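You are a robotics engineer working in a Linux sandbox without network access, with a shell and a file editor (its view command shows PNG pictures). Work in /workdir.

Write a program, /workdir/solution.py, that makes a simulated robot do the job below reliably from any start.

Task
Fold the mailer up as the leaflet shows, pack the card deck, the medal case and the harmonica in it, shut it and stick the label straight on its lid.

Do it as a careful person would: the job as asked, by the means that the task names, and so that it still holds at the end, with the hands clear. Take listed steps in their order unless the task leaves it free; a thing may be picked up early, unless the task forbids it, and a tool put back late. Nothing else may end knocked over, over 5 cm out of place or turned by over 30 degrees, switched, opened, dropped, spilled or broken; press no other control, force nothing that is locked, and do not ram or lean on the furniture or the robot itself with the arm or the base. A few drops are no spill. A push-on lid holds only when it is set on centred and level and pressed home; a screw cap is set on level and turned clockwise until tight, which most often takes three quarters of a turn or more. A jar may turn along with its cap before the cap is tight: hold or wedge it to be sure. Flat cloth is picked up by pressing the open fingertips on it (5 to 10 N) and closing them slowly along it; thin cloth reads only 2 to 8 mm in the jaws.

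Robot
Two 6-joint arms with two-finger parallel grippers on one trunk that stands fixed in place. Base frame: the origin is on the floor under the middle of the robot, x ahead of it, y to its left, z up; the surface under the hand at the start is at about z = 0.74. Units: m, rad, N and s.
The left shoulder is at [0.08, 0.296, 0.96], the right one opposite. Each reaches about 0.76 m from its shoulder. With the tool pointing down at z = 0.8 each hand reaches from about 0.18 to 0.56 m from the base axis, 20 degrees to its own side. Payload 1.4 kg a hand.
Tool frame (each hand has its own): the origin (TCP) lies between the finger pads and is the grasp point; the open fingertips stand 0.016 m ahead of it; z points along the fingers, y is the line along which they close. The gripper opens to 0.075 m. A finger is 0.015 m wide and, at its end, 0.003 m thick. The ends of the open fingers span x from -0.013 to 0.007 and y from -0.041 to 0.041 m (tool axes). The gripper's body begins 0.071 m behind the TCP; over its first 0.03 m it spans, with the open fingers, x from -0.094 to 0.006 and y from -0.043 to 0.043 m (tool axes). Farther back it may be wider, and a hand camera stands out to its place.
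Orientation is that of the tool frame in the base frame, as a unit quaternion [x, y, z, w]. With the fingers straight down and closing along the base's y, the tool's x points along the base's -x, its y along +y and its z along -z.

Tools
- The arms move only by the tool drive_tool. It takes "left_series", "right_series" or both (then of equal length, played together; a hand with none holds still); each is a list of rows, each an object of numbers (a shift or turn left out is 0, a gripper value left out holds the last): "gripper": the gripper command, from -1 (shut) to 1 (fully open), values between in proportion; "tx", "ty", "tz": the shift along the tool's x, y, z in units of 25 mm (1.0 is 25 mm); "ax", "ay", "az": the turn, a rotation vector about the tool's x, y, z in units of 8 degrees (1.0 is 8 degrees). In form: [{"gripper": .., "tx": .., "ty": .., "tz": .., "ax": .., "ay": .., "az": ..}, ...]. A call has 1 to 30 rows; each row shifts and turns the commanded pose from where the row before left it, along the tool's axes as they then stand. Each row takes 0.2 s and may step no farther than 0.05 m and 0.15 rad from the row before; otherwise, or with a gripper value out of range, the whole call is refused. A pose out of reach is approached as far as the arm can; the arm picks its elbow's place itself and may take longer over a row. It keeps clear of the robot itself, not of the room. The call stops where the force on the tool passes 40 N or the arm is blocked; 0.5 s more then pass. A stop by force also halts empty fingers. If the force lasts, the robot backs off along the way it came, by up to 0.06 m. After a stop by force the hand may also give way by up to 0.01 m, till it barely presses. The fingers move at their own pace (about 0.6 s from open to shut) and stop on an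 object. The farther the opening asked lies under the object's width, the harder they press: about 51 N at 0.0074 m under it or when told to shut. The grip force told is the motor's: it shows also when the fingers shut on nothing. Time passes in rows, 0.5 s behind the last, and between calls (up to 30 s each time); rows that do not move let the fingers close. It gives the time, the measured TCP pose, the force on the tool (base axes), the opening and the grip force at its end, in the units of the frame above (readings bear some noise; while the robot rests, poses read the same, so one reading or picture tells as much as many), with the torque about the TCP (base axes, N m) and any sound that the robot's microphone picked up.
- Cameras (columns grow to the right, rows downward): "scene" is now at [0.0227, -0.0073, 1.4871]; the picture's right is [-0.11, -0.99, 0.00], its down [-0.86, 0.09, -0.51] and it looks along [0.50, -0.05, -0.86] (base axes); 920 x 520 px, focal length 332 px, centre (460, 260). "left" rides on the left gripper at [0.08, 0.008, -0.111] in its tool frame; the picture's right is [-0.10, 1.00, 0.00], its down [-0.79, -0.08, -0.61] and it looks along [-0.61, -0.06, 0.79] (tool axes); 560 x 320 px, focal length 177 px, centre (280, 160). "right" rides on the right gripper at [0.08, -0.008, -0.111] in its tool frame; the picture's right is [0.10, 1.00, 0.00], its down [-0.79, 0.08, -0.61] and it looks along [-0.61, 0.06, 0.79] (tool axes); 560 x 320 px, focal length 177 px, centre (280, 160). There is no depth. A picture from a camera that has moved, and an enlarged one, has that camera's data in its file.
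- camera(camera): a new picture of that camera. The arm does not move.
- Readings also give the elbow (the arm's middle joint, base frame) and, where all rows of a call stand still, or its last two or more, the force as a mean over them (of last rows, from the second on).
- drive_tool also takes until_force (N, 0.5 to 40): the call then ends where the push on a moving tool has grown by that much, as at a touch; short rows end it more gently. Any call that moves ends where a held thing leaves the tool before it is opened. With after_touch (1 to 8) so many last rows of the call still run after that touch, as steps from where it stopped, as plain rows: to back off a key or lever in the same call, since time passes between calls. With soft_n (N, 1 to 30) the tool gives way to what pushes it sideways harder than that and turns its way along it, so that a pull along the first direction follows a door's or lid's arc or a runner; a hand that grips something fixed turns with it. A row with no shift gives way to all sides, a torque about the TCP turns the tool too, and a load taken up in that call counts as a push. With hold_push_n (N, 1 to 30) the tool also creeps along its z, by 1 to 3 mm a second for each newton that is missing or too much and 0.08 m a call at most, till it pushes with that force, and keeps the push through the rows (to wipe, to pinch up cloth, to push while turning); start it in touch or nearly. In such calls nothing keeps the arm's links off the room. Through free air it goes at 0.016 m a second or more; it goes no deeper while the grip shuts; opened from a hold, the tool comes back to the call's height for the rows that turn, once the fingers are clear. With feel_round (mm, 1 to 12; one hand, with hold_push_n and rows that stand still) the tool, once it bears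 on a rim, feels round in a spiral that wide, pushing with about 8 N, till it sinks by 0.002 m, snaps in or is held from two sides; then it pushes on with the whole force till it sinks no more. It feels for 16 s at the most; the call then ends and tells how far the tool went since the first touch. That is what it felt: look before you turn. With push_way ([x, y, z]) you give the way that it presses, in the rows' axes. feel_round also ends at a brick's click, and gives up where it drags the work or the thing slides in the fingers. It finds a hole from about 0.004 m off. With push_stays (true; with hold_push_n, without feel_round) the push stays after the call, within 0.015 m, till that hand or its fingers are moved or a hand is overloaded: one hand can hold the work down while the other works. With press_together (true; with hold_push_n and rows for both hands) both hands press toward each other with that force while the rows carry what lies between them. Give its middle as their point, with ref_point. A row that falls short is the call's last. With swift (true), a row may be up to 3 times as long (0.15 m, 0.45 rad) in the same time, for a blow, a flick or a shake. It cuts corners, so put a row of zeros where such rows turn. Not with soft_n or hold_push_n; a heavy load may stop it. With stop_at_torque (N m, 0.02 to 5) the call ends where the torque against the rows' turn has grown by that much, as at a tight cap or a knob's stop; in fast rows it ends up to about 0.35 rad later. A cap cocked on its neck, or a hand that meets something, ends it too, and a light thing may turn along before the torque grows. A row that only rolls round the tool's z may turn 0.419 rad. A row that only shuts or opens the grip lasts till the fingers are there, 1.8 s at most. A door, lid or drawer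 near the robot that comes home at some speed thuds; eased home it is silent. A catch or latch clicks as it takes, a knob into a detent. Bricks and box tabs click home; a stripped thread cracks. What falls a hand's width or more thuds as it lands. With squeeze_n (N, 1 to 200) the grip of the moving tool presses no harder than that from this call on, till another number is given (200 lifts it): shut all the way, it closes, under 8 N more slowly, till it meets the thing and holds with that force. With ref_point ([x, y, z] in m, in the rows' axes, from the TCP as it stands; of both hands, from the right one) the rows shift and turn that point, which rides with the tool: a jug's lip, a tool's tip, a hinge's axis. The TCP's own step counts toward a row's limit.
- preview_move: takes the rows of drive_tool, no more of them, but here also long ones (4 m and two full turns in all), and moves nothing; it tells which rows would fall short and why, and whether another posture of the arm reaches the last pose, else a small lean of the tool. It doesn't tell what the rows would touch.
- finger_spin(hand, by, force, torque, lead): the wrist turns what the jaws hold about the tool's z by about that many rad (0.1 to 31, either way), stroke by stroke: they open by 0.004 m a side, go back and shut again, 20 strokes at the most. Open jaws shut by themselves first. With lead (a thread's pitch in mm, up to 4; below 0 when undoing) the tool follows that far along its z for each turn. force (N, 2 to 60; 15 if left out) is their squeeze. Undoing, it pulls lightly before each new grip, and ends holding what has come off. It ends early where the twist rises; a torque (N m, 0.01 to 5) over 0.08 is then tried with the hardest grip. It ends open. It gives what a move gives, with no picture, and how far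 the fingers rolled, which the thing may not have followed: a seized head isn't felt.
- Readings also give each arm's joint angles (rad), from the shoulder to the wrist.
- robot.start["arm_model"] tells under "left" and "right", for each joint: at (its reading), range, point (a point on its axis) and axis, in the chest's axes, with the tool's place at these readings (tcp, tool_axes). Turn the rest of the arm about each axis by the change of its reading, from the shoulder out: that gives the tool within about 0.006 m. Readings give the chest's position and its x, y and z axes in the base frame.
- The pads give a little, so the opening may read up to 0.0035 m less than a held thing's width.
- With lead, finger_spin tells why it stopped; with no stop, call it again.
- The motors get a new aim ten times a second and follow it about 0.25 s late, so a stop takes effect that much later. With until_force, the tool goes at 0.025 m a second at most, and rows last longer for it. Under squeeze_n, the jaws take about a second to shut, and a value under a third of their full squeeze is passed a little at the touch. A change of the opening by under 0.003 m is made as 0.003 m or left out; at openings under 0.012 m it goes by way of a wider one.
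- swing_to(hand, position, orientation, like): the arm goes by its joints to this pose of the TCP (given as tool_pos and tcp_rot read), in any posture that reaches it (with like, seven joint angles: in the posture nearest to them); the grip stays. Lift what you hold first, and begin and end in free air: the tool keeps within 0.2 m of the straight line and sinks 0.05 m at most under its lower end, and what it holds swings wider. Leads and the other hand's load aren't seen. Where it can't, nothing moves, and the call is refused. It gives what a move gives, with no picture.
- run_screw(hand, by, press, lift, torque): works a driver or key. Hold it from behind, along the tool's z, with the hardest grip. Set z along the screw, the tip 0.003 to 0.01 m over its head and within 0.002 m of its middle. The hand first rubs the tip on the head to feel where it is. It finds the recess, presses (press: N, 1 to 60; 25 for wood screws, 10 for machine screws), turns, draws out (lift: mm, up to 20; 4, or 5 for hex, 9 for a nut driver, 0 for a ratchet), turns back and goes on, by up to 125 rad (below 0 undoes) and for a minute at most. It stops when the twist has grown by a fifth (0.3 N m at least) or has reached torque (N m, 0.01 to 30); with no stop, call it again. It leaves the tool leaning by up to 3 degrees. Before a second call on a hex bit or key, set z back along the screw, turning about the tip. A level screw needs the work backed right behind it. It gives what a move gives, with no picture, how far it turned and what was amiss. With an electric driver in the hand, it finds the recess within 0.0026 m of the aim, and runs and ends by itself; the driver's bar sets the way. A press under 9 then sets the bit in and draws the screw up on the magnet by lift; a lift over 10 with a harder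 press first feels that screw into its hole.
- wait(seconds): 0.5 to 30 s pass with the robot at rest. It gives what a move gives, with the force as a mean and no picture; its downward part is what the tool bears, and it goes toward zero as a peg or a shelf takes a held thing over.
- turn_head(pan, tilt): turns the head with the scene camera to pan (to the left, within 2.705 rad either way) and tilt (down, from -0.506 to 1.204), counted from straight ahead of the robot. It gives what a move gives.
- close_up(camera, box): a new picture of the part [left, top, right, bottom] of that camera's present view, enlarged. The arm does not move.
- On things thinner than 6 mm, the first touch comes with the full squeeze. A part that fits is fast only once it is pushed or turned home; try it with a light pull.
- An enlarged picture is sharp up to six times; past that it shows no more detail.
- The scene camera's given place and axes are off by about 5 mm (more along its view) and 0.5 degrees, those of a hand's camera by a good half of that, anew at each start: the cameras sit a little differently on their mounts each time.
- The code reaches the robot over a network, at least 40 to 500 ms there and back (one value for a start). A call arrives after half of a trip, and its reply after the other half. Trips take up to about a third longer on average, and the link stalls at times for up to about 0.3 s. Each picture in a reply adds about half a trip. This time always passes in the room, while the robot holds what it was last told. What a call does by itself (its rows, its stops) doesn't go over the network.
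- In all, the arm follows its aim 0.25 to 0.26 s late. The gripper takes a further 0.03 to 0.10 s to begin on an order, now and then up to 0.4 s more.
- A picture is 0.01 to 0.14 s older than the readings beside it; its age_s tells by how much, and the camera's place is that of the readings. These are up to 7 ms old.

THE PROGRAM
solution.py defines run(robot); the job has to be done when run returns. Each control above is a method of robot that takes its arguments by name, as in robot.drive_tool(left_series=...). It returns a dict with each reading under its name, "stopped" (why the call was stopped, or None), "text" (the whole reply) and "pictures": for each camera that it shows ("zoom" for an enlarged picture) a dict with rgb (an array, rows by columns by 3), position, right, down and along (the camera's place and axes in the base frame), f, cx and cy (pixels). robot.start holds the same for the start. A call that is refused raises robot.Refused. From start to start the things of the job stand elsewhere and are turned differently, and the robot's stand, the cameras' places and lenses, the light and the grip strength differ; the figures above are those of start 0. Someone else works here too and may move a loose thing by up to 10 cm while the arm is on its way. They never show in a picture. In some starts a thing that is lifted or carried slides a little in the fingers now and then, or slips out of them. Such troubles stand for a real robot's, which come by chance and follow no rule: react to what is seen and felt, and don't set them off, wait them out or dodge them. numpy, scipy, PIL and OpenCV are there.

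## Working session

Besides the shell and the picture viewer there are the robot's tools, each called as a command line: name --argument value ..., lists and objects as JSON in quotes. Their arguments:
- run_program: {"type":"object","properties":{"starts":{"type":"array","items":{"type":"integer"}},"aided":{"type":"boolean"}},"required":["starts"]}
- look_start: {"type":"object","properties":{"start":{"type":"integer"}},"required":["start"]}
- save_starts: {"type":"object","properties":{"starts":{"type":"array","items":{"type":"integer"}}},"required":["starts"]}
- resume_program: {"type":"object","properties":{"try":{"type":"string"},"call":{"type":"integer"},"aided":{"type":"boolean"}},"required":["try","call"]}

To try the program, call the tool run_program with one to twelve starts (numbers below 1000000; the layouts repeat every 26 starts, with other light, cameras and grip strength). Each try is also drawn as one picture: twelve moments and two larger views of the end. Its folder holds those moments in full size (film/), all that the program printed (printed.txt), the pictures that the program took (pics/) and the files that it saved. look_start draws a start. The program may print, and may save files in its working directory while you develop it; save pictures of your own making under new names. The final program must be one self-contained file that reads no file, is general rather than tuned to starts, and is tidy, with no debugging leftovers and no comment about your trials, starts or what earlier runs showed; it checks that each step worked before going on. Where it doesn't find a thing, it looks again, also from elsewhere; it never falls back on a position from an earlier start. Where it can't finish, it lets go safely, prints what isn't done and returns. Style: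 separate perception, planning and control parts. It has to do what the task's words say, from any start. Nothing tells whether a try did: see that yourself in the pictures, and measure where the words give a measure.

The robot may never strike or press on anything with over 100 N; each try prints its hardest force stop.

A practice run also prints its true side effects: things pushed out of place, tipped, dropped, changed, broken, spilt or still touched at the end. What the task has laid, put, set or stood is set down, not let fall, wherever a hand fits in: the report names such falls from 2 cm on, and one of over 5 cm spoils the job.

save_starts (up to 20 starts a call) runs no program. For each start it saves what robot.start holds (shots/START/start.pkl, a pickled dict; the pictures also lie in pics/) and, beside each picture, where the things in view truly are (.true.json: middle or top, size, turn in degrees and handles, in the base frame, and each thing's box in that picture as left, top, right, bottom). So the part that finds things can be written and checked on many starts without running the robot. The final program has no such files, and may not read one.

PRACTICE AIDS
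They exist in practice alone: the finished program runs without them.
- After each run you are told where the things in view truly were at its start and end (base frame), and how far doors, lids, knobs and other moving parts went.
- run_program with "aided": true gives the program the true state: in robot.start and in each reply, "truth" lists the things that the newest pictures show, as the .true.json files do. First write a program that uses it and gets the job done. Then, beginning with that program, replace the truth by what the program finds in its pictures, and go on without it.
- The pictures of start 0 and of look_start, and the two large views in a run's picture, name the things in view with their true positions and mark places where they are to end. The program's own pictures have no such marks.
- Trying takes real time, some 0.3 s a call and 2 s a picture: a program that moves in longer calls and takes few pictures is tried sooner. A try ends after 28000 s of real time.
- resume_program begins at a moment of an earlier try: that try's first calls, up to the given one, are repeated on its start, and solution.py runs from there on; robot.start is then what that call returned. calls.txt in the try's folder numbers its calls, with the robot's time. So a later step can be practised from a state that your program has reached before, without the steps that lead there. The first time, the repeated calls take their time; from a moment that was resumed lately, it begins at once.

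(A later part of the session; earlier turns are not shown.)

```bash
cd /workdir; cat src/e1_room.py src/e2_strokes.py
```

```text
# ======================================================================
# Planning: room for the arms
# ======================================================================

ARM_GAP = 0.02
FINGER_COUNT = 2 * len(FINGER_SPHERES)
BULKY = np.r_[0:FINGER_COUNT:3, FINGER_COUNT:FINGER_COUNT + len(BODY_SPHERES)]


def leaning(toward, degrees):
    """Straight down, leant by so many degrees toward a level direction."""
    angle = np.radians(degrees)[..., None]
    return unit(toward) * np.sin(angle) - EZ * np.cos(angle)


def aimed(along, edge):
    """Tool axes: the fingers point along `along`, their straight edge (and the camera) faces `edge`."""
    z = unit(along)
    x = unit(edge - dot(edge, z)[..., None] * z)
    return np.stack([x, np.cross(z, x), z], -1)


def fingertip(axes, toward, opening):
    """The tool point at the end of the inner face of the finger that lies toward `toward`."""
    return TIP + EY * np.sign(axes[:, 1] @ toward) * opening / 2


class Waypoint:
    """A tool point brought to a place, with a jaw opening and a force that the tool is to exert there."""

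    def __init__(self, axes, target, point=TIP, opening=None, force=(0, 0, 0)):
        self.axes, self.target, self.point = axes, np.array(target, float), np.array(point, float)
        self.opening, self.force = opening, np.array(force, float)

    @property
    def pose(self):
        return frame(self.axes, self.target - self.axes @ self.point)

    def but(self, shift=(0, 0, 0), **changes):
        values = {**vars(self), **changes}
        values["target"] = values["target"] + np.asarray(shift, float)
        return Waypoint(**values)

    def slack(self, shift=(0, 0, 0), **changes):
        """The same without a force."""
        return self.but(shift, force=(0, 0, 0), **changes)

    def drawn_back(self, distance, **changes):
        return self.slack(-distance * self.axes[:, 2], **changes)

    def toward(self, other, share):
        turn = rotation_vector(self.axes.T @ other.axes)
        begin = place(self.pose, other.point)
        opening = other.opening
        if opening is not None and self.opening is not None and self.opening > 0:
            opening = self.opening + (opening - self.opening) * share
        return Waypoint(self.axes @ rotation(turn * share), begin + (other.target - begin) * share, other.point,
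                        opening, self.force + (other.force - self.force) * share)


class Room:
    """What the arms have to keep clear of."""

    def __init__(self, hands):
        self.hands = hands
        self.mailer = None
        self.table = None
        self.blocks = {}

    def gaps(self, side, q, opening, mailer=None, skip=(), other=None):
        """Clearances of the fingers and of the rest of the arm, by obstacle, for stacks of joint angles."""
        centres, radii = self.hands[side].arm.spheres(q, opening)
        distances = {"table": centres[..., 2] - TABLE_Z}
        for name, block in {**self.blocks, "platform": PLATFORM, "trunk": TRUNK}.items():
            if name not in skip:
                distances[name] = block.distance(centres) - (ARM_GAP if block in (PLATFORM, TRUNK) else 0)
        mailer = mailer or self.mailer
        if mailer and "mailer" not in skip:
            distances["mailer"] = mailer.distance(centres, skip)
        if "arm" not in skip:
            partner = self.hands[OTHER[side]]
            theirs, their_radii = partner.arm.spheres(*(other or (partner.q, partner.opening)))
            squares = dot(centres, centres)[..., None] + dot(theirs, theirs) - 2 * centres @ theirs.T
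            distances["arm"] = (np.sqrt(np.maximum(squares, 0)) - their_radii).min(-1) - ARM_GAP
        return {name: ((d - radii)[..., :FINGER_COUNT].min(-1), (d - radii)[..., FINGER_COUNT:].min(-1))
                for name, d in distances.items()}

    def clearance(self, side, q, opening, **options):
        return np.min([np.minimum(*pair) for pair in self.gaps(side, q, opening, **options).values()], axis=0)

    def poke_margin(self, side, q, mailer, opening=0):
        """Clearance from things, where the very ends of the fingers may touch."""
        centres, radii = self.hands[side].arm.spheres(q, opening)
        allowance = np.zeros(len(radii))
        allowance[:FINGER_COUNT] = np.tile(np.interp(FINGER_SPHERES[:, 3], [-0.05, -0.01, 0.008], [0, 0.008, 0.03]), 2)
        distances = [centres[..., 2] - TABLE_Z, mailer.distance(centres)]
        distances += [block.distance(centres) for block in self.blocks.values()]
        return (np.min(distances, axis=0) - radii + allowance).min(-1)

    def robot_margin(self, side, q, others=None, opening=0):
        """Clearance from the robot's own body and from postures of the other arm (its present one by default)."""
        partner = self.hands[OTHER[side]]
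        centres, radii = self.hands[side].arm.spheres(q, opening)
        centres, radii = centres[..., BULKY, :], radii[BULKY]
        nearest = np.minimum(PLATFORM.distance(centres), TRUNK.distance(centres))
        for posture in partner.postures() if others is None else others:
            theirs, their_radii = (values[BULKY] for values in partner.arm.spheres(*posture))
            squares = dot(centres, centres)[..., None] + dot(theirs, theirs) - 2 * centres @ theirs.T
            nearest = np.minimum(nearest, (np.sqrt(np.maximum(squares, 0)) - their_radii).min(-1))
        return (nearest - radii).min(-1) - ARM_GAP

    def route(self, side, begin, end, opening, margin=0.02, skip=()):
        """Joint angles from begin to end between which straight lines keep clear, or None."""
        arm = self.hands[side].arm
        at_ends = self.clearance(side, np.array([begin, end]), opening, skip=skip)
        tips = place(arm.tool(np.array([begin, end])), TIP)

        def is_free(a, b):
            q = np.linspace(a, b, int(np.abs(b - a).max() / 0.04) + 2)
            away = np.linalg.norm(place(arm.tool(q), TIP)[:, None] - tips, axis=-1)
            needed = np.minimum(margin, (at_ends - 0.002 + 0.2 * away).min(-1))
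            return bool(np.all(self.clearance(side, q, opening, skip=skip) >= needed))

        def escapes(q):
            T = arm.tool(q)
            for shift in (0.06 * EZ, -0.06 * T[:3, 2], 0.12 * EZ, -0.12 * T[:3, 2], 0.06 * EZ - 0.06 * T[:3, 2]):
                angles, slack = arm.solve(frame(T[:3, :3], T[:3, 3] + shift))
                if slack > 0:
                    yield angles

        if is_free(begin, end):
            return [begin, end]
        trees = [[[q]] + [[q, via] for via in escapes(q) if is_free(q, via)] for q in (begin, end)]
        for first in trees[0]:
            for last in trees[1]:
                if is_free(first[-1], last[-1]):
                    return first + last[::-1]
        random = np.random.default_rng(0)
        for attempt in range(300):
            grown, facing = trees[attempt % 2], trees[1 - attempt % 2]
            via = grown[random.integers(len(grown))][-1] if attempt % 3 else (begin + end) / 2
            via = via + random.normal(0, 0.25, 6) * [1, 1, 1, 1, 1, 2] + [0, -0.1, 0, 0, 0, 0]
            if arm.solve(arm.tool(via))[1] < 0.05 or np.any(via < arm.limits[:, 0]) or np.any(via > arm.limits[:, 1]):
                continue
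            branch, partner = (min(tree, key=lambda b: np.abs(b[-1] - via).sum()) for tree in (grown, facing))
            if is_free(branch[-1], via):
                grown.append(branch + [via])
                if is_free(via, partner[-1]):
                    joined = grown[-1] + partner[::-1]
                    return joined[::-1] if attempt % 2 else joined
        return None


TIP_CORNERS = TIP + np.array([(x, y, 0) for x in (-0.005, 0.005) for y in (-0.003, 0.003)])
POKE_AXES = np.array([aimed(leaning(turned(EZ, way) @ EX, lean), turned(EZ, way + roll) @ EX)
                      for lean in (8, 20, 32, 44, 56, 68) for way in range(0, 360, 45 if lean < 10 else 20)
                      for roll in range(0, 360, 30)])


class Touch:
    """A spot that the shut fingertips press on, the way they press, the force and the mailer's shape meanwhile."""

    def __init__(self, spot, way, force, mailer):
        self.spot, self.way, self.force, self.mailer = spot, unit(way), np.array(force, float), mailer

    def tool_points(self, axes):
        """The part of the tips that meets the spot first."""
        weights = np.exp((self.way @ axes) @ TIP_CORNERS.T / 0.0007)
        return weights @ TIP_CORNERS / weights.sum(-1, keepdims=True)

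    def waypoint(self, axes):
        return Waypoint(axes, self.spot, self.tool_points(axes), 0, self.force)


def rate_pokes(room, side, touch, axes, others):
    """Joint angles and margins (m) for the tool axes that may serve for a touch."""
    arm = room.hands[side].arm
    axes = axes[axes[:, :, 2] @ touch.way > -0.15]
    q, slack = arm.reach(frame(axes, touch.spot - (axes @ touch.tool_points(axes)[..., None])[..., 0]))
    keep = slack > 0.08
    axes, q, slack = axes[keep], q[keep], slack[keep]
    give = touch.force @ arm.jacobian(q, TIP)[:, :3] / JOINT_STIFFNESS
    aims = q + give
    margin = np.minimum(np.minimum(slack, arm.solve(arm.tool(aims))[1]) * 0.08, (0.3 - np.abs(give).max(1)) * 0.2)
    for stage in range(3):
        keep = np.argsort(-margin)[:np.clip(np.sum(margin > 0.002), 40, None)]
        axes, q, aims, margin = axes[keep], q[keep], aims[keep], margin[keep]
        if stage == 0:
            margin = np.minimum(margin, room.poke_margin(side, q, touch.mailer))
        elif stage == 1:
            for angles in (q, aims):
                margin = np.minimum(margin, room.robot_margin(side, angles, others))
    return axes, q, margin


def plan_pokes(room, side, touches, keys=6, others=None):
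    """Waypoints for a row of touches, with the tool turned so that it keeps clear; and the least margin."""
    chosen = np.unique(np.linspace(0, len(touches) - 1, keys).round().astype(int))
    layers, costs, links = [], None, []
    for k in chosen:
        axes, q, margin = rate_pokes(room, side, touches[k], POKE_AXES, others)
        if len(q) == 0:
            return None, -np.inf
        own = np.exp(-margin / 0.007) + 0.01 * np.abs(q[:, 5]) + 0.03 * axes[:, 2, 2]
        if layers:
            total = costs[:, None] + 0.3 * np.sum((layers[-1][1][:, None] - q) ** 2, axis=-1)
            links.append(total.argmin(0))
            own = own + total.min(0)
        costs = own
        layers.append((axes, q, margin))
    picks = [costs.argmin()]
    for link in links[::-1]:
        picks.insert(0, link[picks[0]])
    key_q = np.array([layer[1][i] for layer, i in zip(layers, picks)])
    q = np.stack([np.interp(np.arange(len(touches)), chosen, column) for column in key_q.T], -1)
    axes = room.hands[side].arm.true_tool(q)[:, :3, :3]
    return [t.waypoint(a) for t, a in zip(touches, axes)], min(layer[2][i] for layer, i in zip(layers, picks))


HOLD_AXES = np.array([aimed(leaning(turned(EZ, way) @ EX, lean), turned(EZ, way + roll) @ EX)
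                      for lean in (10, 20, 30, 40) for way in range(0, 360, 20) for roll in range(0, 360, 30)])


def some(things, count):
    return [things[k] for k in np.linspace(0, len(things) - 1, count).round().astype(int)]


def postures_on(hand, path, count=5):
    """Commanded joint angles and openings here and there along a path."""
    path = some(path, count)
    return [(q, w.opening or 0) for q, w in zip(sum(hand.motor_aims(path)), path)]


def plan_hold(room, side, spots, shapes, others, force):
    """How to press the card down at one of some spots, clear of its shapes and of the other arm's postures."""
    arm = room.hands[side].arm
    axes, spots = np.tile(HOLD_AXES, (len(spots), 1, 1)), np.repeat(spots, len(HOLD_AXES), 0)
    q, slack = arm.reach(frame(axes, spots - axes @ TIP))
    give = -arm.jacobian(q, TIP)[:, 2] / JOINT_STIFFNESS
    forces = np.minimum(force, 0.2 / np.abs(give).max(1))
    aims = q + give * forces[:, None]
    margin = np.minimum(np.minimum(slack, arm.solve(arm.tool(aims))[1]) * 0.08, 0.025)

    def from_things(k):
        gaps = room.gaps(side, q[k], 0, skip=["mailer", "arm"])
        return np.min([body if name == "table" else np.minimum(tips + 0.008, body) for name, (tips, body) in gaps.items()], 0)

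    def from_card(k):
        gaps = [room.gaps(side, q[k], 0, shape, shape.lying() + ["arm"])["mailer"] for shape in shapes]
        return np.min([np.minimum(tips + 0.008, body) for tips, body in gaps], 0)

    def from_robot(k):
        return np.minimum(room.robot_margin(side, q[k], others), room.robot_margin(side, aims[k], others))

    live = np.flatnonzero(slack > 0.15)
    if len(live) == 0:
        return None
    for clearance in (from_things, from_robot, from_card):
        margin[live] = np.minimum(margin[live], clearance(live))
        live = live[np.argsort(-margin[live] - 0.0005 * forces[live])[:max(60, len(live) // 2)]]
    best = live[np.argmax((margin + 0.0005 * forces - 0.004 * axes[:, 2, 2] - 0.001 * np.abs(q[:, 5]))[live])]
    return Waypoint(axes[best], spots[best], opening=0, force=-forces[best] * EZ)


# ======================================================================
# Planning: strokes that fold the walls
# ======================================================================
# Card keeps a fold only after it has been bent far past it, so each crease is first lifted, then folded over.
# A stroke is a list of waypoints; its tables of rows begin with the angle of the fold.

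YIELD_MOMENT = 0.22
EDGES = {"back wall": ("left lid wing", (-0.104, 0.234)), "front wall": ("front wall", (0.04, -0.1315)),
         **{side + " outer wall": (side + " inner wall", (sign * 0.2487, 0)) for side, sign in SIGN.items()}}
WALL_HANDS = {"back wall": "left", "front wall": "right"}
ROLL = (" outer wall", " wall top", " inner wall")
PALM = np.array([0.006, 0.0, -0.071])
CORNER = 0.005 * EX


def hand_axes(inward, lean, camera, tilt):
    """The jaws close along `inward` and the fingers lean that way; the hand tilts toward the side `camera`."""
    return aimed(leaning(inward, lean), camera) @ turned(EY, -tilt)


def past_edge(T, edge, outward, slope, depth):
    """The place on a panel's outer side that a fingertip reaches when it goes `depth` past the edge."""
    return place(T, [*edge, -CARD / 2]) + depth * (slope if slope @ T[:3, 2] < 0 else -T[:3, :3] @ outward)


def edge_height(mailer, crease):
    """How far above the table the edge is by which a crease is lifted."""
    panel, edge = EDGES[crease]
    return place(mailer.frames()[panel], [*edge, -CARD / 2])[2] - TABLE_Z


def onward(first, rows):
    """A table of rows that starts from the present fold."""
    return [first] + [row for row in rows if row[0] > first[0] + 5]


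def flick(mailer, crease, push):
    """A fingertip bears squarely on the cut edge of a flat flap and takes it up by friction till the crease gives."""
    (panel, edge), hinge = EDGES[crease], PANELS[crease]
    rim, edge = PANELS[panel], np.array([*edge, -CARD / 2])
    out = rim.normals[np.argmax(dot(rim.normals, edge - rim.corners))]
    camera, moment = (-EX, YIELD_MOMENT) if crease == "back wall" else (-EY, 0.65 * YIELD_MOMENT)
    path = []
    for angle in np.linspace(0, 40, 11):
        T = Mailer(mailer.x, mailer.y, mailer.yaw).folded({crease: angle}).frames()[panel]
        along, inward = T[:3, :3] @ unit(camera - out * (out @ camera)), -T[:3, :3] @ out
        fingers = leaning(inward * [1, 1, 0], 7 + 0.3 * angle)
        axes = aimed(fingers - along * (along @ fingers), along)
        lift = moment * min(1.1, angle / 18) / ((edge - hinge.hinge) @ hinge.outward)
        path.append(Waypoint(axes, place(T, edge), fingertip(axes, -inward, 0.05), 0.05, push * inward + lift * T[:3, 2]))
    return path


def wing_lift(shapes, wall):
    """A finger under the left wing leads the mailer through some shapes, in which the crease of a wall bends."""
    (panel, edge), path = EDGES["back wall"], []
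    inward, camera = unit(np.cross(shapes[0].way(1, 0, 0), EZ)), shapes[0].way(-1, 0, 0)
    for shape in shapes:
        frames = shape.frames()
        normal = frames["back wall"][:3, 2]
        slope = np.degrees(np.arctan2(normal @ inward, normal[2]))
        lean, push, skew = (np.interp(slope, [10, 25, 45, 62, 90], column) for column in (
            [26, 34, 32, 28, 28], [1.5, 1, 0.5, 0, 0], [24, 24, 24, 19, 7]))
        axes = turned(normal, skew) @ hand_axes(inward, lean, camera, 33)
        depth = np.clip(edge_height(shape, "back wall") - 0.002, 0.005, 0.02)
        tip = past_edge(frames[panel], edge, EY, leaning(inward, lean), depth)
        spoke = tip - place(frames[wall], PANELS[wall].hinge + edge[0] * EX)
        moment = YIELD_MOMENT * min(1.2, (shape.angles[wall] - shapes[0].angles[wall]) / 14)
        force = moment * np.cross(spoke, camera) / (spoke @ spoke) - push * (unit(spoke) + 0.36 * camera)
        path.append(Waypoint(axes, tip, fingertip(axes, -inward, 0.04) + CORNER, 0.04, force))
    return path


def raising(mailer):
    return [mailer.folded({"back wall": angle}) for angle in np.arange(max(mailer.angles["back wall"], 0), 86, 4)]


def rocking(mailer):
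    """The shapes of the blank as it is rocked up by its wing; the back crease gives meanwhile."""
    front, back = max(mailer.angles["front wall"], 0), max(mailer.angles["back wall"], 0)
    return [mailer.folded({"back wall": back + (10 + back) * min(1, (angle - front) / 14)}).on_front_wall(angle)
            for angle in np.arange(front, 60, 3)]


def wall_overfold(mailer, wall):
    """The shut fingers shove a raised wall far over; rows: angle, lean, tilt, x, depth, share of the moment."""
    (panel, (x, y)), crease = EDGES[wall], PANELS[wall]
    inward, camera = mailer.way(*-crease.outward), mailer.way(SIGN[WALL_HANDS[wall]], 0, 0)
    if wall == "back wall":
        rows = onward((mailer.angles[wall], 32, 30, x, 0.018, 0), [
            (80, 32, 30, x, 0.018, 0.8), (98, 32, 25, -0.1, 0.022, 1), (122, 30, 15, -0.06, 0.116, 1.1),
            (140, 22, 5, -0.05, 0.116, 1.4), (142, 22, 5, -0.05, 0.116, 2.3)])
    else:
        rows = onward((mailer.angles[wall], 35, 0, x, 0.018, 0), [
            (80, 32, 0, x, 0.016, 0.8), (140, 30, 0, x, 0.014, 1.4), (142, 30, 0, x, 0.014, 2.5)])
    path = []
    for angle, lean, tilt, x, depth, share in ramp(rows, 5):
        frames = mailer.folded({wall: angle}).frames()
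        axes = hand_axes(inward, lean, camera, tilt)
        tip = past_edge(frames[panel], (x, y), crease.outward, leaning(inward, lean - 17), depth)
        lever = (place(inverse(frames[wall]), tip) - crease.hinge) @ crease.outward
        path.append(Waypoint(axes, tip, fingertip(axes, inward, 0.006) + CORNER * min(tilt / 10, 1), 0,
                             frames[wall][:3, 2] * YIELD_MOMENT * share / lever))
    return path


def wall_pinch(mailer, side, force=0):
    """A hand's hold on the top of the front wall, by which it moves the box or holds it down."""
    x, tilt, camera = {"left": (-0.055, 42, -1), "right": (0.05, 15, 1)}[side]
    T = mailer.frames()["front wall"]
    axes = aimed(T[:3, 1], mailer.way(camera, 0, 0)) @ turned(EY, -tilt)
    return Waypoint(axes, place(T, [x, -0.1195, 0]), (0, 0, 0), 0, -force * EZ)


def ear_touches(mailer, ear, top):
    """Touches that swing an ear round; they are low, so that the wall gives way little."""
    crease, start = PANELS[ear], mailer.angles[ear]
    spot = np.array([0.139 * crease.outward[0], 0.074 if crease.parent == "back wall" else -0.074, -CARD / 2])
    touches = []
    for angle in np.r_[start - 18, np.linspace(start, top, 19)]:
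        giving = np.interp(angle, [0, 90, 140], [0, 3, 4]) * (crease.parent == "back wall")
        shape = mailer.folded({ear: angle, "back wall": mailer.angles["back wall"] + giving})
        T = shape.frames()[ear]
        force = 1.7 * np.clip((angle - start + 5) / 25, 0, 1) * (T[:3, 2] + EZ * np.interp(angle, [50, 90, 130], [0.3, 0, -0.2]))
        touches.append(Touch(place(T, spot), T[:3, 2], force, shape if touches else mailer))
    return touches


def ear_pinch(mailer, side, wall, angle, opening):
    """A hold on the top of a back ear, by which the back wall is drawn upright."""
    ear = side + " back ear"
    T = mailer.folded({"back wall": wall, ear: angle}).frames()[ear]
    axes = aimed(-T[:3, 1], T[:3, 0] * SIGN[side]) @ turned(EY, -36)
    return Waypoint(axes, place(T, [SIGN[side] * 0.132, 0.113, 0]), (0, 0, 0), opening)


def rolled(mailer, side, outer, top, total):
    return mailer.folded(dict(zip((side + part for part in ROLL), (outer, top, total - outer - top))))


def roll_angle(mailer, side):
    """How far the side's three creases are folded in all."""
    return sum(mailer.angles[side + part] for part in ROLL)


def side_roll(mailer, side):
    """One finger lifts the side by its edge and leads it over the ears.

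    Rows: angles in all, of the outer wall and of its top; lean, depth, push along and across the card, opening."""
    inward, camera, (panel, edge) = mailer.way(-SIGN[side], 0, 0), mailer.way(0, -1, 0), EDGES[side + " outer wall"]
    depth = np.clip(edge_height(mailer, side + " outer wall") - 0.003, 0, 0.016)
    now = (roll_angle(mailer, side), mailer.angles[side + " outer wall"], mailer.angles[side + " wall top"])
    rows = onward((*now, 24, depth, 3, 0, 0.048), [
        (25, 13, 6, 24, depth, 3, 1, 0.048), (45, 30, 8, 24, depth + 0.005, 2.5, 1, 0.048),
        (62, 48, 8, 28, 0.042, 0, 1.3, 0.048), (104, 90, 8, 28, 0.042, 0, 1.5, 0.048),
        (120, 90, 20, 28, 0.042, 0, 4, 0.048), (188, 90, 86, 20, 0.042, 0, 5, 0.048), (205, 90, 88, 10, 0.042, -1, 5, 0.04)])
    path = []
    for total, outer, top, lean, depth, push, lift, opening in ramp(rows, 4):
        T = rolled(mailer, side, outer, top, total).frames()[panel]
        axes, opening = hand_axes(inward, lean, camera, 26), round(opening / 0.004) * 0.004
        point = fingertip(axes, -inward, opening + 0.006 * np.clip((total + lean - 150) / 60, 0, 1)) + CORNER
        tip = past_edge(T, edge, EX * SIGN[side], leaning(inward, lean), depth)
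        path.append(Waypoint(axes, tip, point, opening, T[:3, 2] * lift - T[:3, 0] * SIGN[side] * push))
    return path


def side_clasp(mailer, side):
    """The jaws straddle the rolled side, set its outer wall upright and close its inner wall down on the ears."""
    sign, inward, camera = SIGN[side], mailer.way(-SIGN[side], 0, 0), mailer.way(0, -1, 0)
    outer = mailer.angles[side + " outer wall"]
    bend = roll_angle(mailer, side) - outer
    most_lean = np.interp(bend, [70, 100], [42, 62])
    rows = [(outer + bend, outer, 0.005, 0.007), (outer + bend + 8, min(outer + 8, 90), 0, 0.007),
            (max(90, outer + 9) + bend, 90, -0.002, 0.006), (max(210, 104 + bend), 90, -0.002, 0)]
    path = []
    for total, outer, gap, lift in ramp(rows, 8):
        frames = rolled(mailer, side, outer, min(0.8 * (total - outer), 50 + (total - outer) / 4), total).frames()
        outside = place(frames[side + " outer wall"], [sign * 0.148, 0.008, -CARD / 2 - gap])
        inside, up = place(frames[side + " inner wall"], [sign * 0.212, 0.008, -CARD / 2]), -frames[side + " inner wall"][:3, 2]
        span = inside + up * lift - outside
        lean, opening = np.degrees(np.arctan2(span[2], span @ inward)), min(np.linalg.norm(span), WIDE_OPEN)
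        axes = hand_axes(inward, min(lean, most_lean), camera, 26)
        tip = inside + up * (lift * np.clip((most_lean - lean) / 8 + 1, 0, 1) + max(gap, 0))
        path.append(Waypoint(axes, tip, fingertip(axes, inward, opening), opening))
    for bend, z, tilt in ((130, 0.046, 28), (140, 0.038, 32), (150, 0.03, 36), (158, 0.024, 40)):
        axes, slant = hand_axes(inward, 0, camera, tilt), np.radians(180 - bend)
        opening = 0.0084 + (0.074 - z) * np.tan(slant) + 0.0015 / np.cos(slant)
        path.append(Waypoint(axes, mailer.point(sign * 0.098, 0.008, z), fingertip(axes, -inward, opening), opening))
    return path


def side_closing(mailer, side):
    """Round the foot of the clasped side with open jaws; shut there; the palm on the wall's top."""
    sign, inward, camera = SIGN[side], mailer.way(-SIGN[side], 0, 0), mailer.way(0, -1, 0)
    low = hand_axes(inward, 0, camera, 38)
    return (Waypoint(low, mailer.point(sign * 0.084, 0.024, 0.016), opening=0.036),
            Waypoint(low, mailer.point(sign * 0.095, 0.024, 0.016), opening=0),
            Waypoint(hand_axes(inward, 0, camera, 40), mailer.point(sign * 0.095, -0.034, 0.076), PALM, 0))


def top_press(mailer, side):
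    """The slanted edge of the shut fingers on the top of a side wall."""
    inward = mailer.way(-SIGN[side], 0, 0)
    return Waypoint(aimed(leaning(inward, 38), inward), mailer.point(SIGN[side] * 0.091, 0, 0.078), (-0.016, 0, 0.004), 0)
```

```bash
cd /workdir; cat src/f_control.py src/g1_bench.py src/g4_walls.py src/h_run.py
```

```text
# ======================================================================
# Control
# ======================================================================

class Setback(Exception):
    """A step did not go as planned."""


class Hand:
    """One arm's model, what it was last told and what it last read."""

    def __init__(self, start, side):
        self.side = side
        self.arm = Arm(start, side)
        self.read(start)
        self.adopt_reading()

    def read(self, reply):
        axes = Rotation.from_quat(reply[self.side + "_tcp_rot"]).as_matrix()
        self.read_pose = frame(axes, reply[self.side + "_tool_pos"])
        self.q = self.arm.solve(self.read_pose)[0]
        self.opening = reply[self.side + "_width"]

    def adopt_reading(self):
        self.command = self.read_pose
        self.aim = self.q
        self.lead = np.zeros(6)
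        self.goal = Waypoint(self.pose[:3, :3], place(self.pose, TIP), opening=self.opening)

    @property
    def pose(self):
        return self.arm.true_tool(self.q)

    def postures(self):
        """Joint angles and opening, as they are and as they are commanded."""
        return [(self.q, self.opening), (self.arm.solve(self.command)[0], self.opening)]

    def miss(self):
        """From where the goal's tool point is to where it should be."""
        return self.goal.target - place(self.pose, self.goal.point)

    def force(self):
        """The force that the tool exerts, from how far the soft joints trail their command."""
        torques = JOINT_STIFFNESS * (self.arm.solve(self.command)[0] - self.q)
        J = self.arm.jacobian(self.q, self.goal.point)[:3]
        weights = 1 / (JOINT_STIFFNESS * JOINT_LAG)
        return np.linalg.lstsq(J.T * weights[:, None], torques * weights, rcond=None)[0]

    def motor_aims(self, waypoints):
        """Joint angles at the waypoints, and what is added to them to exert the waypoints' forces."""
        q, _ = self.arm.reach(np.array([w.pose for w in waypoints]))
        J = [self.arm.jacobian(angles, w.point)[:3] for angles, w in zip(q, waypoints)]
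        return q, np.array([j.T @ w.force for j, w in zip(J, waypoints)]) / JOINT_STIFFNESS


class Controller:
    """Turns waypoints into rows for the robot."""

    def __init__(self, robot):
        self.robot = robot
        self.hands = {side: Hand(robot.start, side) for side in SIDES}
        self.settings = {}

    def take(self, reply):
        for hand in self.hands.values():
            hand.read(reply)
        return reply

    def wait(self, seconds):
        self.take(self.robot.wait(seconds=seconds))

    def follow(self, pace=0.008, **paths):
        """Lead each named hand through its waypoints; `pace` is the longest step (m) in 0.2 s."""
        count = max(len(path) for path in paths.values())
        fine = {side: [] for side in paths}
        for i in range(count):
            legs = {}
            for side, path in paths.items():
                begin = fine[side][-1] if fine[side] else self.hands[side].goal
                legs[side] = (begin, path[min(i, len(path) - 1)])
            steps = max(self.steps_for(side, *leg, pace) for side, leg in legs.items())
            for side, (begin, end) in legs.items():
                fine[side] += [begin.toward(end, (k + 1) / steps) for k in range(steps)]
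        self.play({side: (*self.hands[side].motor_aims(path), path) for side, path in fine.items()})

    def steps_for(self, side, begin, end, pace):
        hand = self.hands[side]
        q, push = hand.motor_aims([begin, end])
        first, last = hand.arm.tool(q + push)
        length = np.linalg.norm(last[:3, 3] - first[:3, 3])
        turn = np.linalg.norm(rotation_vector(first[:3, :3].T @ last[:3, :3]))
        return max(1, int(np.ceil(max(length / pace, turn / min(0.12, 10 * pace)))))

    def play(self, plans):
        """Send joint aims (angles, additions for force, waypoints) to the robot, ahead by the joints' friction."""
        commands = {}
        for side, (q, push, path) in plans.items():
            hand = self.hands[side]
            commands[side] = []
            for angles, extra in zip(q, push):
                hand.lead = np.clip(hand.lead + 2 * (angles - hand.aim), -JOINT_LAG, JOINT_LAG)
                hand.aim = angles
                commands[side].append(hand.arm.tool(angles + extra + hand.lead))
        rows = {side: [] for side in plans}
        for i in range(len(next(iter(commands.values())))):
            steps = {side: inverse(self.hands[side].command) @ poses[i] for side, poses in commands.items()}
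            parts = 1 + int(max(max(np.linalg.norm(d[:3, 3]) / 0.048, np.linalg.norm(rotation_vector(d[:3, :3])) / 0.145)
                                for d in steps.values()))
            for side, step in steps.items():
                rows[side] += self.rows_for(step, parts, plans[side][2][i].opening)
                self.hands[side].command = commands[side][i]
        for side, (_, _, path) in plans.items():
            hand = self.hands[side]
            hand.goal = path[-1].but(opening=hand.goal.opening if path[-1].opening is None else path[-1].opening)
        for i in range(0, len(next(iter(rows.values()))), 30):
            series = {side + "_series": rows[side][i:i + 30] for side in rows}
            reply = self.take(self.robot.drive_tool(**series, **self.settings))
            self.settings = {}
            if reply["stopped"]:
                for side in rows:
                    self.hands[side].adopt_reading()
                raise Setback("a move was stopped: " + reply["stopped"])

    @staticmethod
    def rows_for(step, parts, opening):
        turn = rotation_vector(step[:3, :3]) / parts
        rows = []
        for k in range(parts):
            shift = rotation(-k * turn) @ step[:3, 3] / parts
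            values = np.r_[shift / 0.025, np.degrees(turn) / 8]
            rows.append(dict(zip(("tx", "ty", "tz", "ax", "ay", "az"), map(float, values))))
            if opening is not None:
                rows[-1]["gripper"] = float(np.clip(2 * opening / WIDE_OPEN - 1, -1, 1))
        return rows

    def move(self, side, *path, pace=0.008):
        self.follow(pace, **{side: list(path)})

    def glide(self, side, joints, end):
        """Go through free air along straight lines between joint angles, ending at the waypoint `end`."""
        q = [joints[0]]
        for a, b in zip(joints[:-1], joints[1:]):
            steps = int(np.ceil(np.abs((b - a) / [0.08, 0.08, 0.1, 0.14, 0.14, 0.14]).max() + 1e-9))
            q += list(np.linspace(a, b, steps + 1)[1:])
        q = np.array(q[1:])
        self.play({side: (q, 0 * q, [end] * len(q))})

    def confirm(self, side):
        """Restate the command in absolute terms, as the robot alters rows that come too near itself."""
        command = self.hands[side].command
        try:
            self.take(self.robot.swing_to(hand=side, position=command[:3, 3].tolist(),
                                          orientation=Rotation.from_matrix(command[:3, :3]).as_quat().tolist()))
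        except self.robot.Refused:
            pass

    def grip(self, side, force):
        """Shut the jaws on a thing, pressing no harder than `force` (N)."""
        self.settings = {"squeeze_n": force}
        self.move(side, *[self.hands[side].goal.but(opening=0)] * 6)


# ======================================================================
# The job: moves and looks that all steps share
# ======================================================================

class Bench:
    """The robot at its table: control, cameras and the picture of the room that they share."""

    def __init__(self, robot):
        self.robot = robot
        self.control = Controller(robot)
        self.hands = self.control.hands
        self.eyes = Eyes(robot, self.hands)
        self.room = Room(self.hands)
        self.label = None
        self.stations = None
        self.packed = []

    @property
    def mailer(self):
        return self.room.mailer

    def travel(self, side, waypoint, margin=0.02, skip=(), exact=True):
        """Take a hand through free air to a waypoint."""
        hand = self.hands[side]
        q, slack = hand.arm.reach(waypoint.pose)
        opening = max(hand.opening, waypoint.opening or 0)
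        route = self.room.route(side, hand.aim, q, opening, margin, skip) if slack > -0.02 else None
        if route is None:
            raise Setback(f"the {side} hand has no clear way")
        self.control.glide(side, route, waypoint)
        if exact:
            self.control.confirm(side)

    def park(self, side, spot=(0.25, 0.33, 0.92)):
        spot = np.array(spot) * [1, -SIGN[side], 1]
        self.travel(side, Waypoint(poking(self.hands[side].arm, spot, 10), spot), exact=False)

    def look(self, expected=None, hands=(), slid=0.004):
        """Measure the mailer anew; `expected` gives an angle and its spread for creases that may have changed."""
        expected = expected or {}
        guess = self.mailer.folded({name: angle for name, (angle, _) in expected.items()})
        spread = np.r_[slid, slid, 500 * slid, [expected.get(name, (0, 3))[1] for name in CREASES]]
        corners = np.concatenate([place(T, PANELS[name].corners) for name, T in guess.frames().items()])
        views = [self.eyes.close_up(corners, 0.02 + 2 * slid)] + [self.eyes.from_hand(side) for side in hands]
        self.room.mailer, doubt, wrong = fit_mailer(views, guess, spread)
        return dict(zip(CREASES, doubt[3:])), wrong

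    def press(self, side, waypoint):
        self.travel(side, waypoint.drawn_back(0.025))
        self.control.move(side, waypoint.slack(), waypoint, pace=0.012)

    def release(self, side, pace=0.012):
        """Take a pressing hand off."""
        hand = self.hands[side]
        here = hand.goal.slack(target=place(hand.pose, hand.goal.point))
        self.control.move(side, here.but(0.003 * EZ), here.drawn_back(0.04), pace=pace)

    def pinch(self, side, waypoint, opening=0.03):
        self.travel(side, waypoint.drawn_back(0.045, opening=opening))
        self.control.move(side, waypoint.slack(opening=opening), *[waypoint.slack(opening=0)] * 4, pace=0.012)

    def let_go(self, side, opening=0.03, distance=0.05):
        here = self.hands[side].goal.slack()
        self.control.settings = {"squeeze_n": 200}
        self.control.move(side, here, *[here.but(opening=opening)] * 3, here.drawn_back(distance, opening=opening), pace=0.012)

    def stand_back(self):
        """Let go of whatever the hands hold or press on, and park them."""
        for side, hand in self.hands.items():
            hand.arm.load = NO_LOAD
            if place(hand.pose, TIP)[2] < TABLE_Z + 0.15:
                self.let_go(side, min(hand.opening + 0.015, WIDE_OPEN))
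        for side in SIDES:
            self.park(side)


# ======================================================================
# The job: folding the walls
# ======================================================================

def back_off(bench, side, path, out, share=0.7):
    """Let a flap spring back slowly, by going back along its stroke."""
    back = [w.slack() for w in path[::-1]][:int(share * len(path)):2]
    bench.control.move(side, *back, back[-1].but(0.03 * out + 0.03 * EZ), pace=0.02)


def flick_up(bench, side, crease, push):
    """Feel for the table and for a flat flap's edge, and bend the flap so that a finger fits under it."""
    control, hand, path = bench.control, bench.hands[side], flick(bench.mailer, crease, push)
    first, out = path[0].slack(), -unit(path[0].force)
    bench.travel(side, first.but(0.009 * out + 0.014 * EZ))
    control.move(side, first.but(0.009 * out), first.but(0.009 * out, force=-3 * EZ), pace=0.006)
    offset = -hand.miss()[2] * EZ
    control.move(side, *[first.but(offset, force=path[0].force - down * EZ) for down in (3, 0.5)], pace=0.006)
    offset -= out * np.clip(hand.miss() @ out, -0.01, 0.01)
    control.move(side, *[w.but(offset) for w in path[1:]], pace=0.012)
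    control.move(side, path[-3].slack(offset), path[-3].slack(0.03 * out + 0.02 * EZ), pace=0.015)


def go_under(bench, side, path, out):
    """Bring a finger under a raised edge and go along a stroke from there."""
    bench.travel(side, path[0].slack(0.025 * out + 0.004 * EZ))
    bench.control.move(side, path[0].slack(0.01 * out), path[0].slack())
    bench.control.move(side, *path, pace=0.013)


def hold_down(bench, side, spots, force, shapes, stroke):
    """Press the card down at one of some spots, clear of the mailer's shapes and of the other hand's stroke."""
    hold = plan_hold(bench.room, side, place(bench.mailer.pose, [(x, y, CARD / 2) for x, y in spots]), some(shapes, 4),
                     postures_on(bench.hands[OTHER[side]], stroke), force)
    if hold is None:
        raise Setback("the mailer cannot be held down")
    bench.park(OTHER[side])
    bench.press(side, hold)


def free_wing(bench, height):
    """Flick the left wing off the table till it rests at least so high."""
    mailer, hand = bench.mailer, bench.hands["right"]
    if edge_height(mailer, "back wall") > height:
        return
    hold_down(bench, "right", [(-0.03, 0.03), (-0.025, 0.015), (-0.02, 0)], 18, raising(mailer)[:11], flick(mailer, "back wall", 7))
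    bench.control.move("right", hand.goal.but(force=hand.goal.force + mailer.way(0, 1, 0) * 2.5))
    for attempt in range(8):
        flick_up(bench, "left", "back wall", (7, 8, 6)[attempt % 3])
        bench.look({"back wall": (10, 8), "lid": (2, 4)}, ["left"])
        if edge_height(bench.mailer, "back wall") > 0.012:
            return bench.release("right")
    raise Setback("the back wall does not come off the table")


def lift_front_wall(bench):
    """The front wall is too stiff to be flicked: it is held down while the rest is rocked up, and then let go."""
    for attempt in range(4):
        if bench.mailer.angles["front wall"] > 16:
            return
        free_wing(bench, 0.012 + 0.006 * attempt)
        mailer, out = bench.mailer, bench.mailer.way(0, 1, 0)
        shapes = rocking(mailer)
        path = wing_lift(shapes, "front wall")
        hold_down(bench, "right", [(x, -0.098) for x in (-0.03, 0, 0.03)], 16, shapes, path)
        bench.room.mailer = shapes[0]
        go_under(bench, "left", path, out)
        back_off(bench, "left", path, out)
        bench.room.mailer = mailer.on_front_wall(28)
        bench.park("left")
        bench.release("right", 0.004)
        bench.room.mailer = mailer
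        bench.look({"front wall": (25, 12), "back wall": (mailer.angles["back wall"], 8)}, ["right"], 0.007)
    raise Setback("the front wall does not lift")


def lift_back_wall(bench):
    for attempt in range(4):
        if bench.mailer.angles["back wall"] > 20:
            return
        free_wing(bench, 0.012 + 0.006 * attempt)
        shapes, out = raising(bench.mailer), bench.mailer.way(0, 1, 0)
        path = wing_lift(shapes, "back wall")
        hold_down(bench, "right", [(x, y) for x in (-0.02, 0.02) for y in (-0.025, -0.005)], 18, shapes, path)
        go_under(bench, "left", path, out)
        back_off(bench, "left", path, out)
        bench.release("right")
        bench.look({"back wall": (25, 18)}, ["left"])
    raise Setback("the back wall does not lift")


def fold_wall_over(bench, wall, spots):
    side, mailer, out = WALL_HANDS[wall], bench.mailer, bench.mailer.way(*PANELS[wall].outward)
    bench.park(side)
    shapes = [mailer.folded({wall: angle}) for angle in np.linspace(mailer.angles[wall], 142, 4)]
    hold_down(bench, OTHER[side], spots, 17, shapes, wall_overfold(mailer, wall))
    for _ in range(3):
        path = wall_overfold(bench.mailer, wall)
        go_under(bench, side, path, out)
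        bench.control.wait(20)
        back_off(bench, side, path, out)
        bench.look({wall: (80, 15), **({"lid": (5, 8)} if wall == "back wall" else {})}, [side])
        if bench.mailer.angles[wall] > 75:
            return bench.release(OTHER[side])
    raise Setback(f"the {wall} does not stay up")


def fold_long_walls(bench):
    lift_front_wall(bench)
    lift_back_wall(bench)
    if bench.mailer.angles["front wall"] <= 75:
        fold_wall_over(bench, "front wall", [(x, y) for x in (-0.02, 0) for y in (0.03, 0.045)])
    if bench.mailer.angles["back wall"] <= 75:
        fold_wall_over(bench, "back wall", [(0.19, 0), (0.21, 0), (0.19, 0.03)])


def hold_box_at(bench, side, goal, force):
    """Take the box by its front wall, slide it to a goal and hold it down there."""
    bench.park(OTHER[side])
    bench.pinch(side, wall_pinch(bench.mailer, side))
    mailer = bench.mailer.folded({"front wall": 88})
    change = np.r_[goal.x - mailer.x, goal.y - mailer.y, wrap(goal.yaw - mailer.yaw)]
    count = int(np.max(np.abs(change) / [0.015, 0.015, 4])) + 2
    stages = [mailer.moved(*(mailer.numbers()[:3] + change * share)) for share in np.linspace(0, 1, count)]
    bench.control.move(side, *[wall_pinch(stage, side) for stage in stages], pace=0.012)
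    bench.control.move(side, wall_pinch(stages[-1], side, force), pace=0.012)
    bench.room.mailer = stages[-1]
    bench.look({"front wall": (88, 6)}, slid=0.008)


def fold_ear(bench, side, ear):
    for _ in range(3):
        if bench.mailer.angles[ear] > 76:
            return
        path, _ = plan_pokes(bench.room, side, ear_touches(bench.mailer, ear, 142))
        if path is None:
            break
        bench.travel(side, path[0])
        bench.control.move(side, *path, pace=0.01)
        bench.control.wait(10)
        back = [w.slack() for w in path[:len(path) // 3 - 1:-2]]
        bench.control.move(side, *back, back[-1].drawn_back(0.03).but(0.02 * EZ), pace=0.015)
        bench.look({ear: (80, 20), "back wall": (bench.mailer.angles["back wall"], 6)}, [side])
    if bench.mailer.angles[ear] <= 76:
        raise Setback(f"the {ear} does not stay in")


def straighten_back_wall(bench, side):
    mailer, ear = bench.mailer, side + " back ear"
    bench.pinch(side, ear_pinch(mailer, side, mailer.angles["back wall"], mailer.angles[ear], 0), 0.026)
    bench.control.move(side, ear_pinch(mailer, side, 93, 92, 0).but(force=1.5 * mailer.way(0, -1, -1)), pace=0.01)
    bench.control.wait(10)
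    bench.control.move(side, ear_pinch(mailer, side, 85, 88, 0))
    bench.let_go(side, 0.026)
    bench.look({"back wall": (85, 6), ear: (85, 8)}, [side])


def expect_side(side, angles, spreads):
    return {side + part: pair for part, pair in zip(ROLL, zip(angles, spreads))}


def roll_side(bench, side):
    """Lift a side and bend its top over the ears, so that it stays well bent when it springs back."""
    out, crease = bench.mailer.way(SIGN[side], 0, 0), side + " outer wall"
    for attempt in range(6):
        if roll_angle(bench.mailer, side) > 90 and bench.mailer.angles[side + " wall top"] > 35:
            return
        if edge_height(bench.mailer, crease) < 0.015 + 0.005 * attempt:
            flick_up(bench, side, crease, 4 + attempt % 3 / 2)
            bench.look(expect_side(side, (8, 3, 3), (8, 7, 7)), [side])
        if edge_height(bench.mailer, crease) > 0.01:
            path = side_roll(bench.mailer, side)
            go_under(bench, side, path, out)
            bench.control.wait(12)
            last = path[-1].slack()
            bench.control.move(side, last, last.but(0.03 * EZ - 0.01 * out), last.but(0.11 * EZ), pace=0.015)
            bench.look(expect_side(side, (45, 45, 15), (18, 20, 12)), [side])
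    raise Setback(f"the {side} side does not roll")


def lock_side(bench, side):
    """Close the rolled side round the ears and press its tabs home."""
    control, path = bench.control, side_clasp(bench.mailer, side)
    around, shut, palm = side_closing(bench.mailer, side)
    bench.travel(side, path[0].drawn_back(0.045))
    control.move(side, *path, around)
    control.move(side, *[shut] * 5, pace=0.004)
    control.grip(side, 4)
    control.move(side, *[palm.but(force=-force * EZ) for force in (8, 16, 24, 24)])
    control.settings, palm = {"squeeze_n": 200}, palm.but(opening=0.036)
    control.move(side, *[palm.but(force=-24 * EZ)] * 3, palm, palm.but(0.01 * EZ), palm.but(0.09 * EZ), pace=0.012)
    bench.look(expect_side(side, (85, 85, 85), (15, 15, 15)), [side])


def side_locked(mailer, side):
    return mailer.angles[side + " outer wall"] > 84 and roll_angle(mailer, side) > 255


def fold_side(bench, side):
    """Fold in a side's two ears and roll its double wall over them."""
    if side_locked(bench.mailer, side):
        return
    hold_box_at(bench, OTHER[side], bench.stations[side], 15)
    for ear in (" back ear", " front ear"):
        fold_ear(bench, side, side + ear)
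    if bench.mailer.angles["back wall"] < 81:
        straighten_back_wall(bench, side)
    for _ in range(3):
        roll_side(bench, side)
        lock_side(bench, side)
        if side_locked(bench.mailer, side):
            press = top_press(bench.mailer, side)
            bench.travel(side, press.but(0.02 * EZ))
            bench.control.move(side, press, press.but(force=-24 * EZ), press.but(force=-24 * EZ), press, press.but(0.04 * EZ))
            bench.let_go(OTHER[side])
            return
    raise Setback(f"the {side} side does not lock")


# ======================================================================
# The job: its steps
# ======================================================================

STEPS = (("find the mailer", find_mailer),
         ("calibrate the left arm", lambda bench: calibrate(bench, "left")),
         ("calibrate the right arm", lambda bench: calibrate(bench, "right")),
         ("make room for the mailer", clear_ground),
         ("lay the blank ready", lay_blank),
         ("fold the long walls", fold_long_walls),
         ("fold the left side", lambda bench: fold_side(bench, "left")),
         ("fold the right side", lambda bench: fold_side(bench, "right")))
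```

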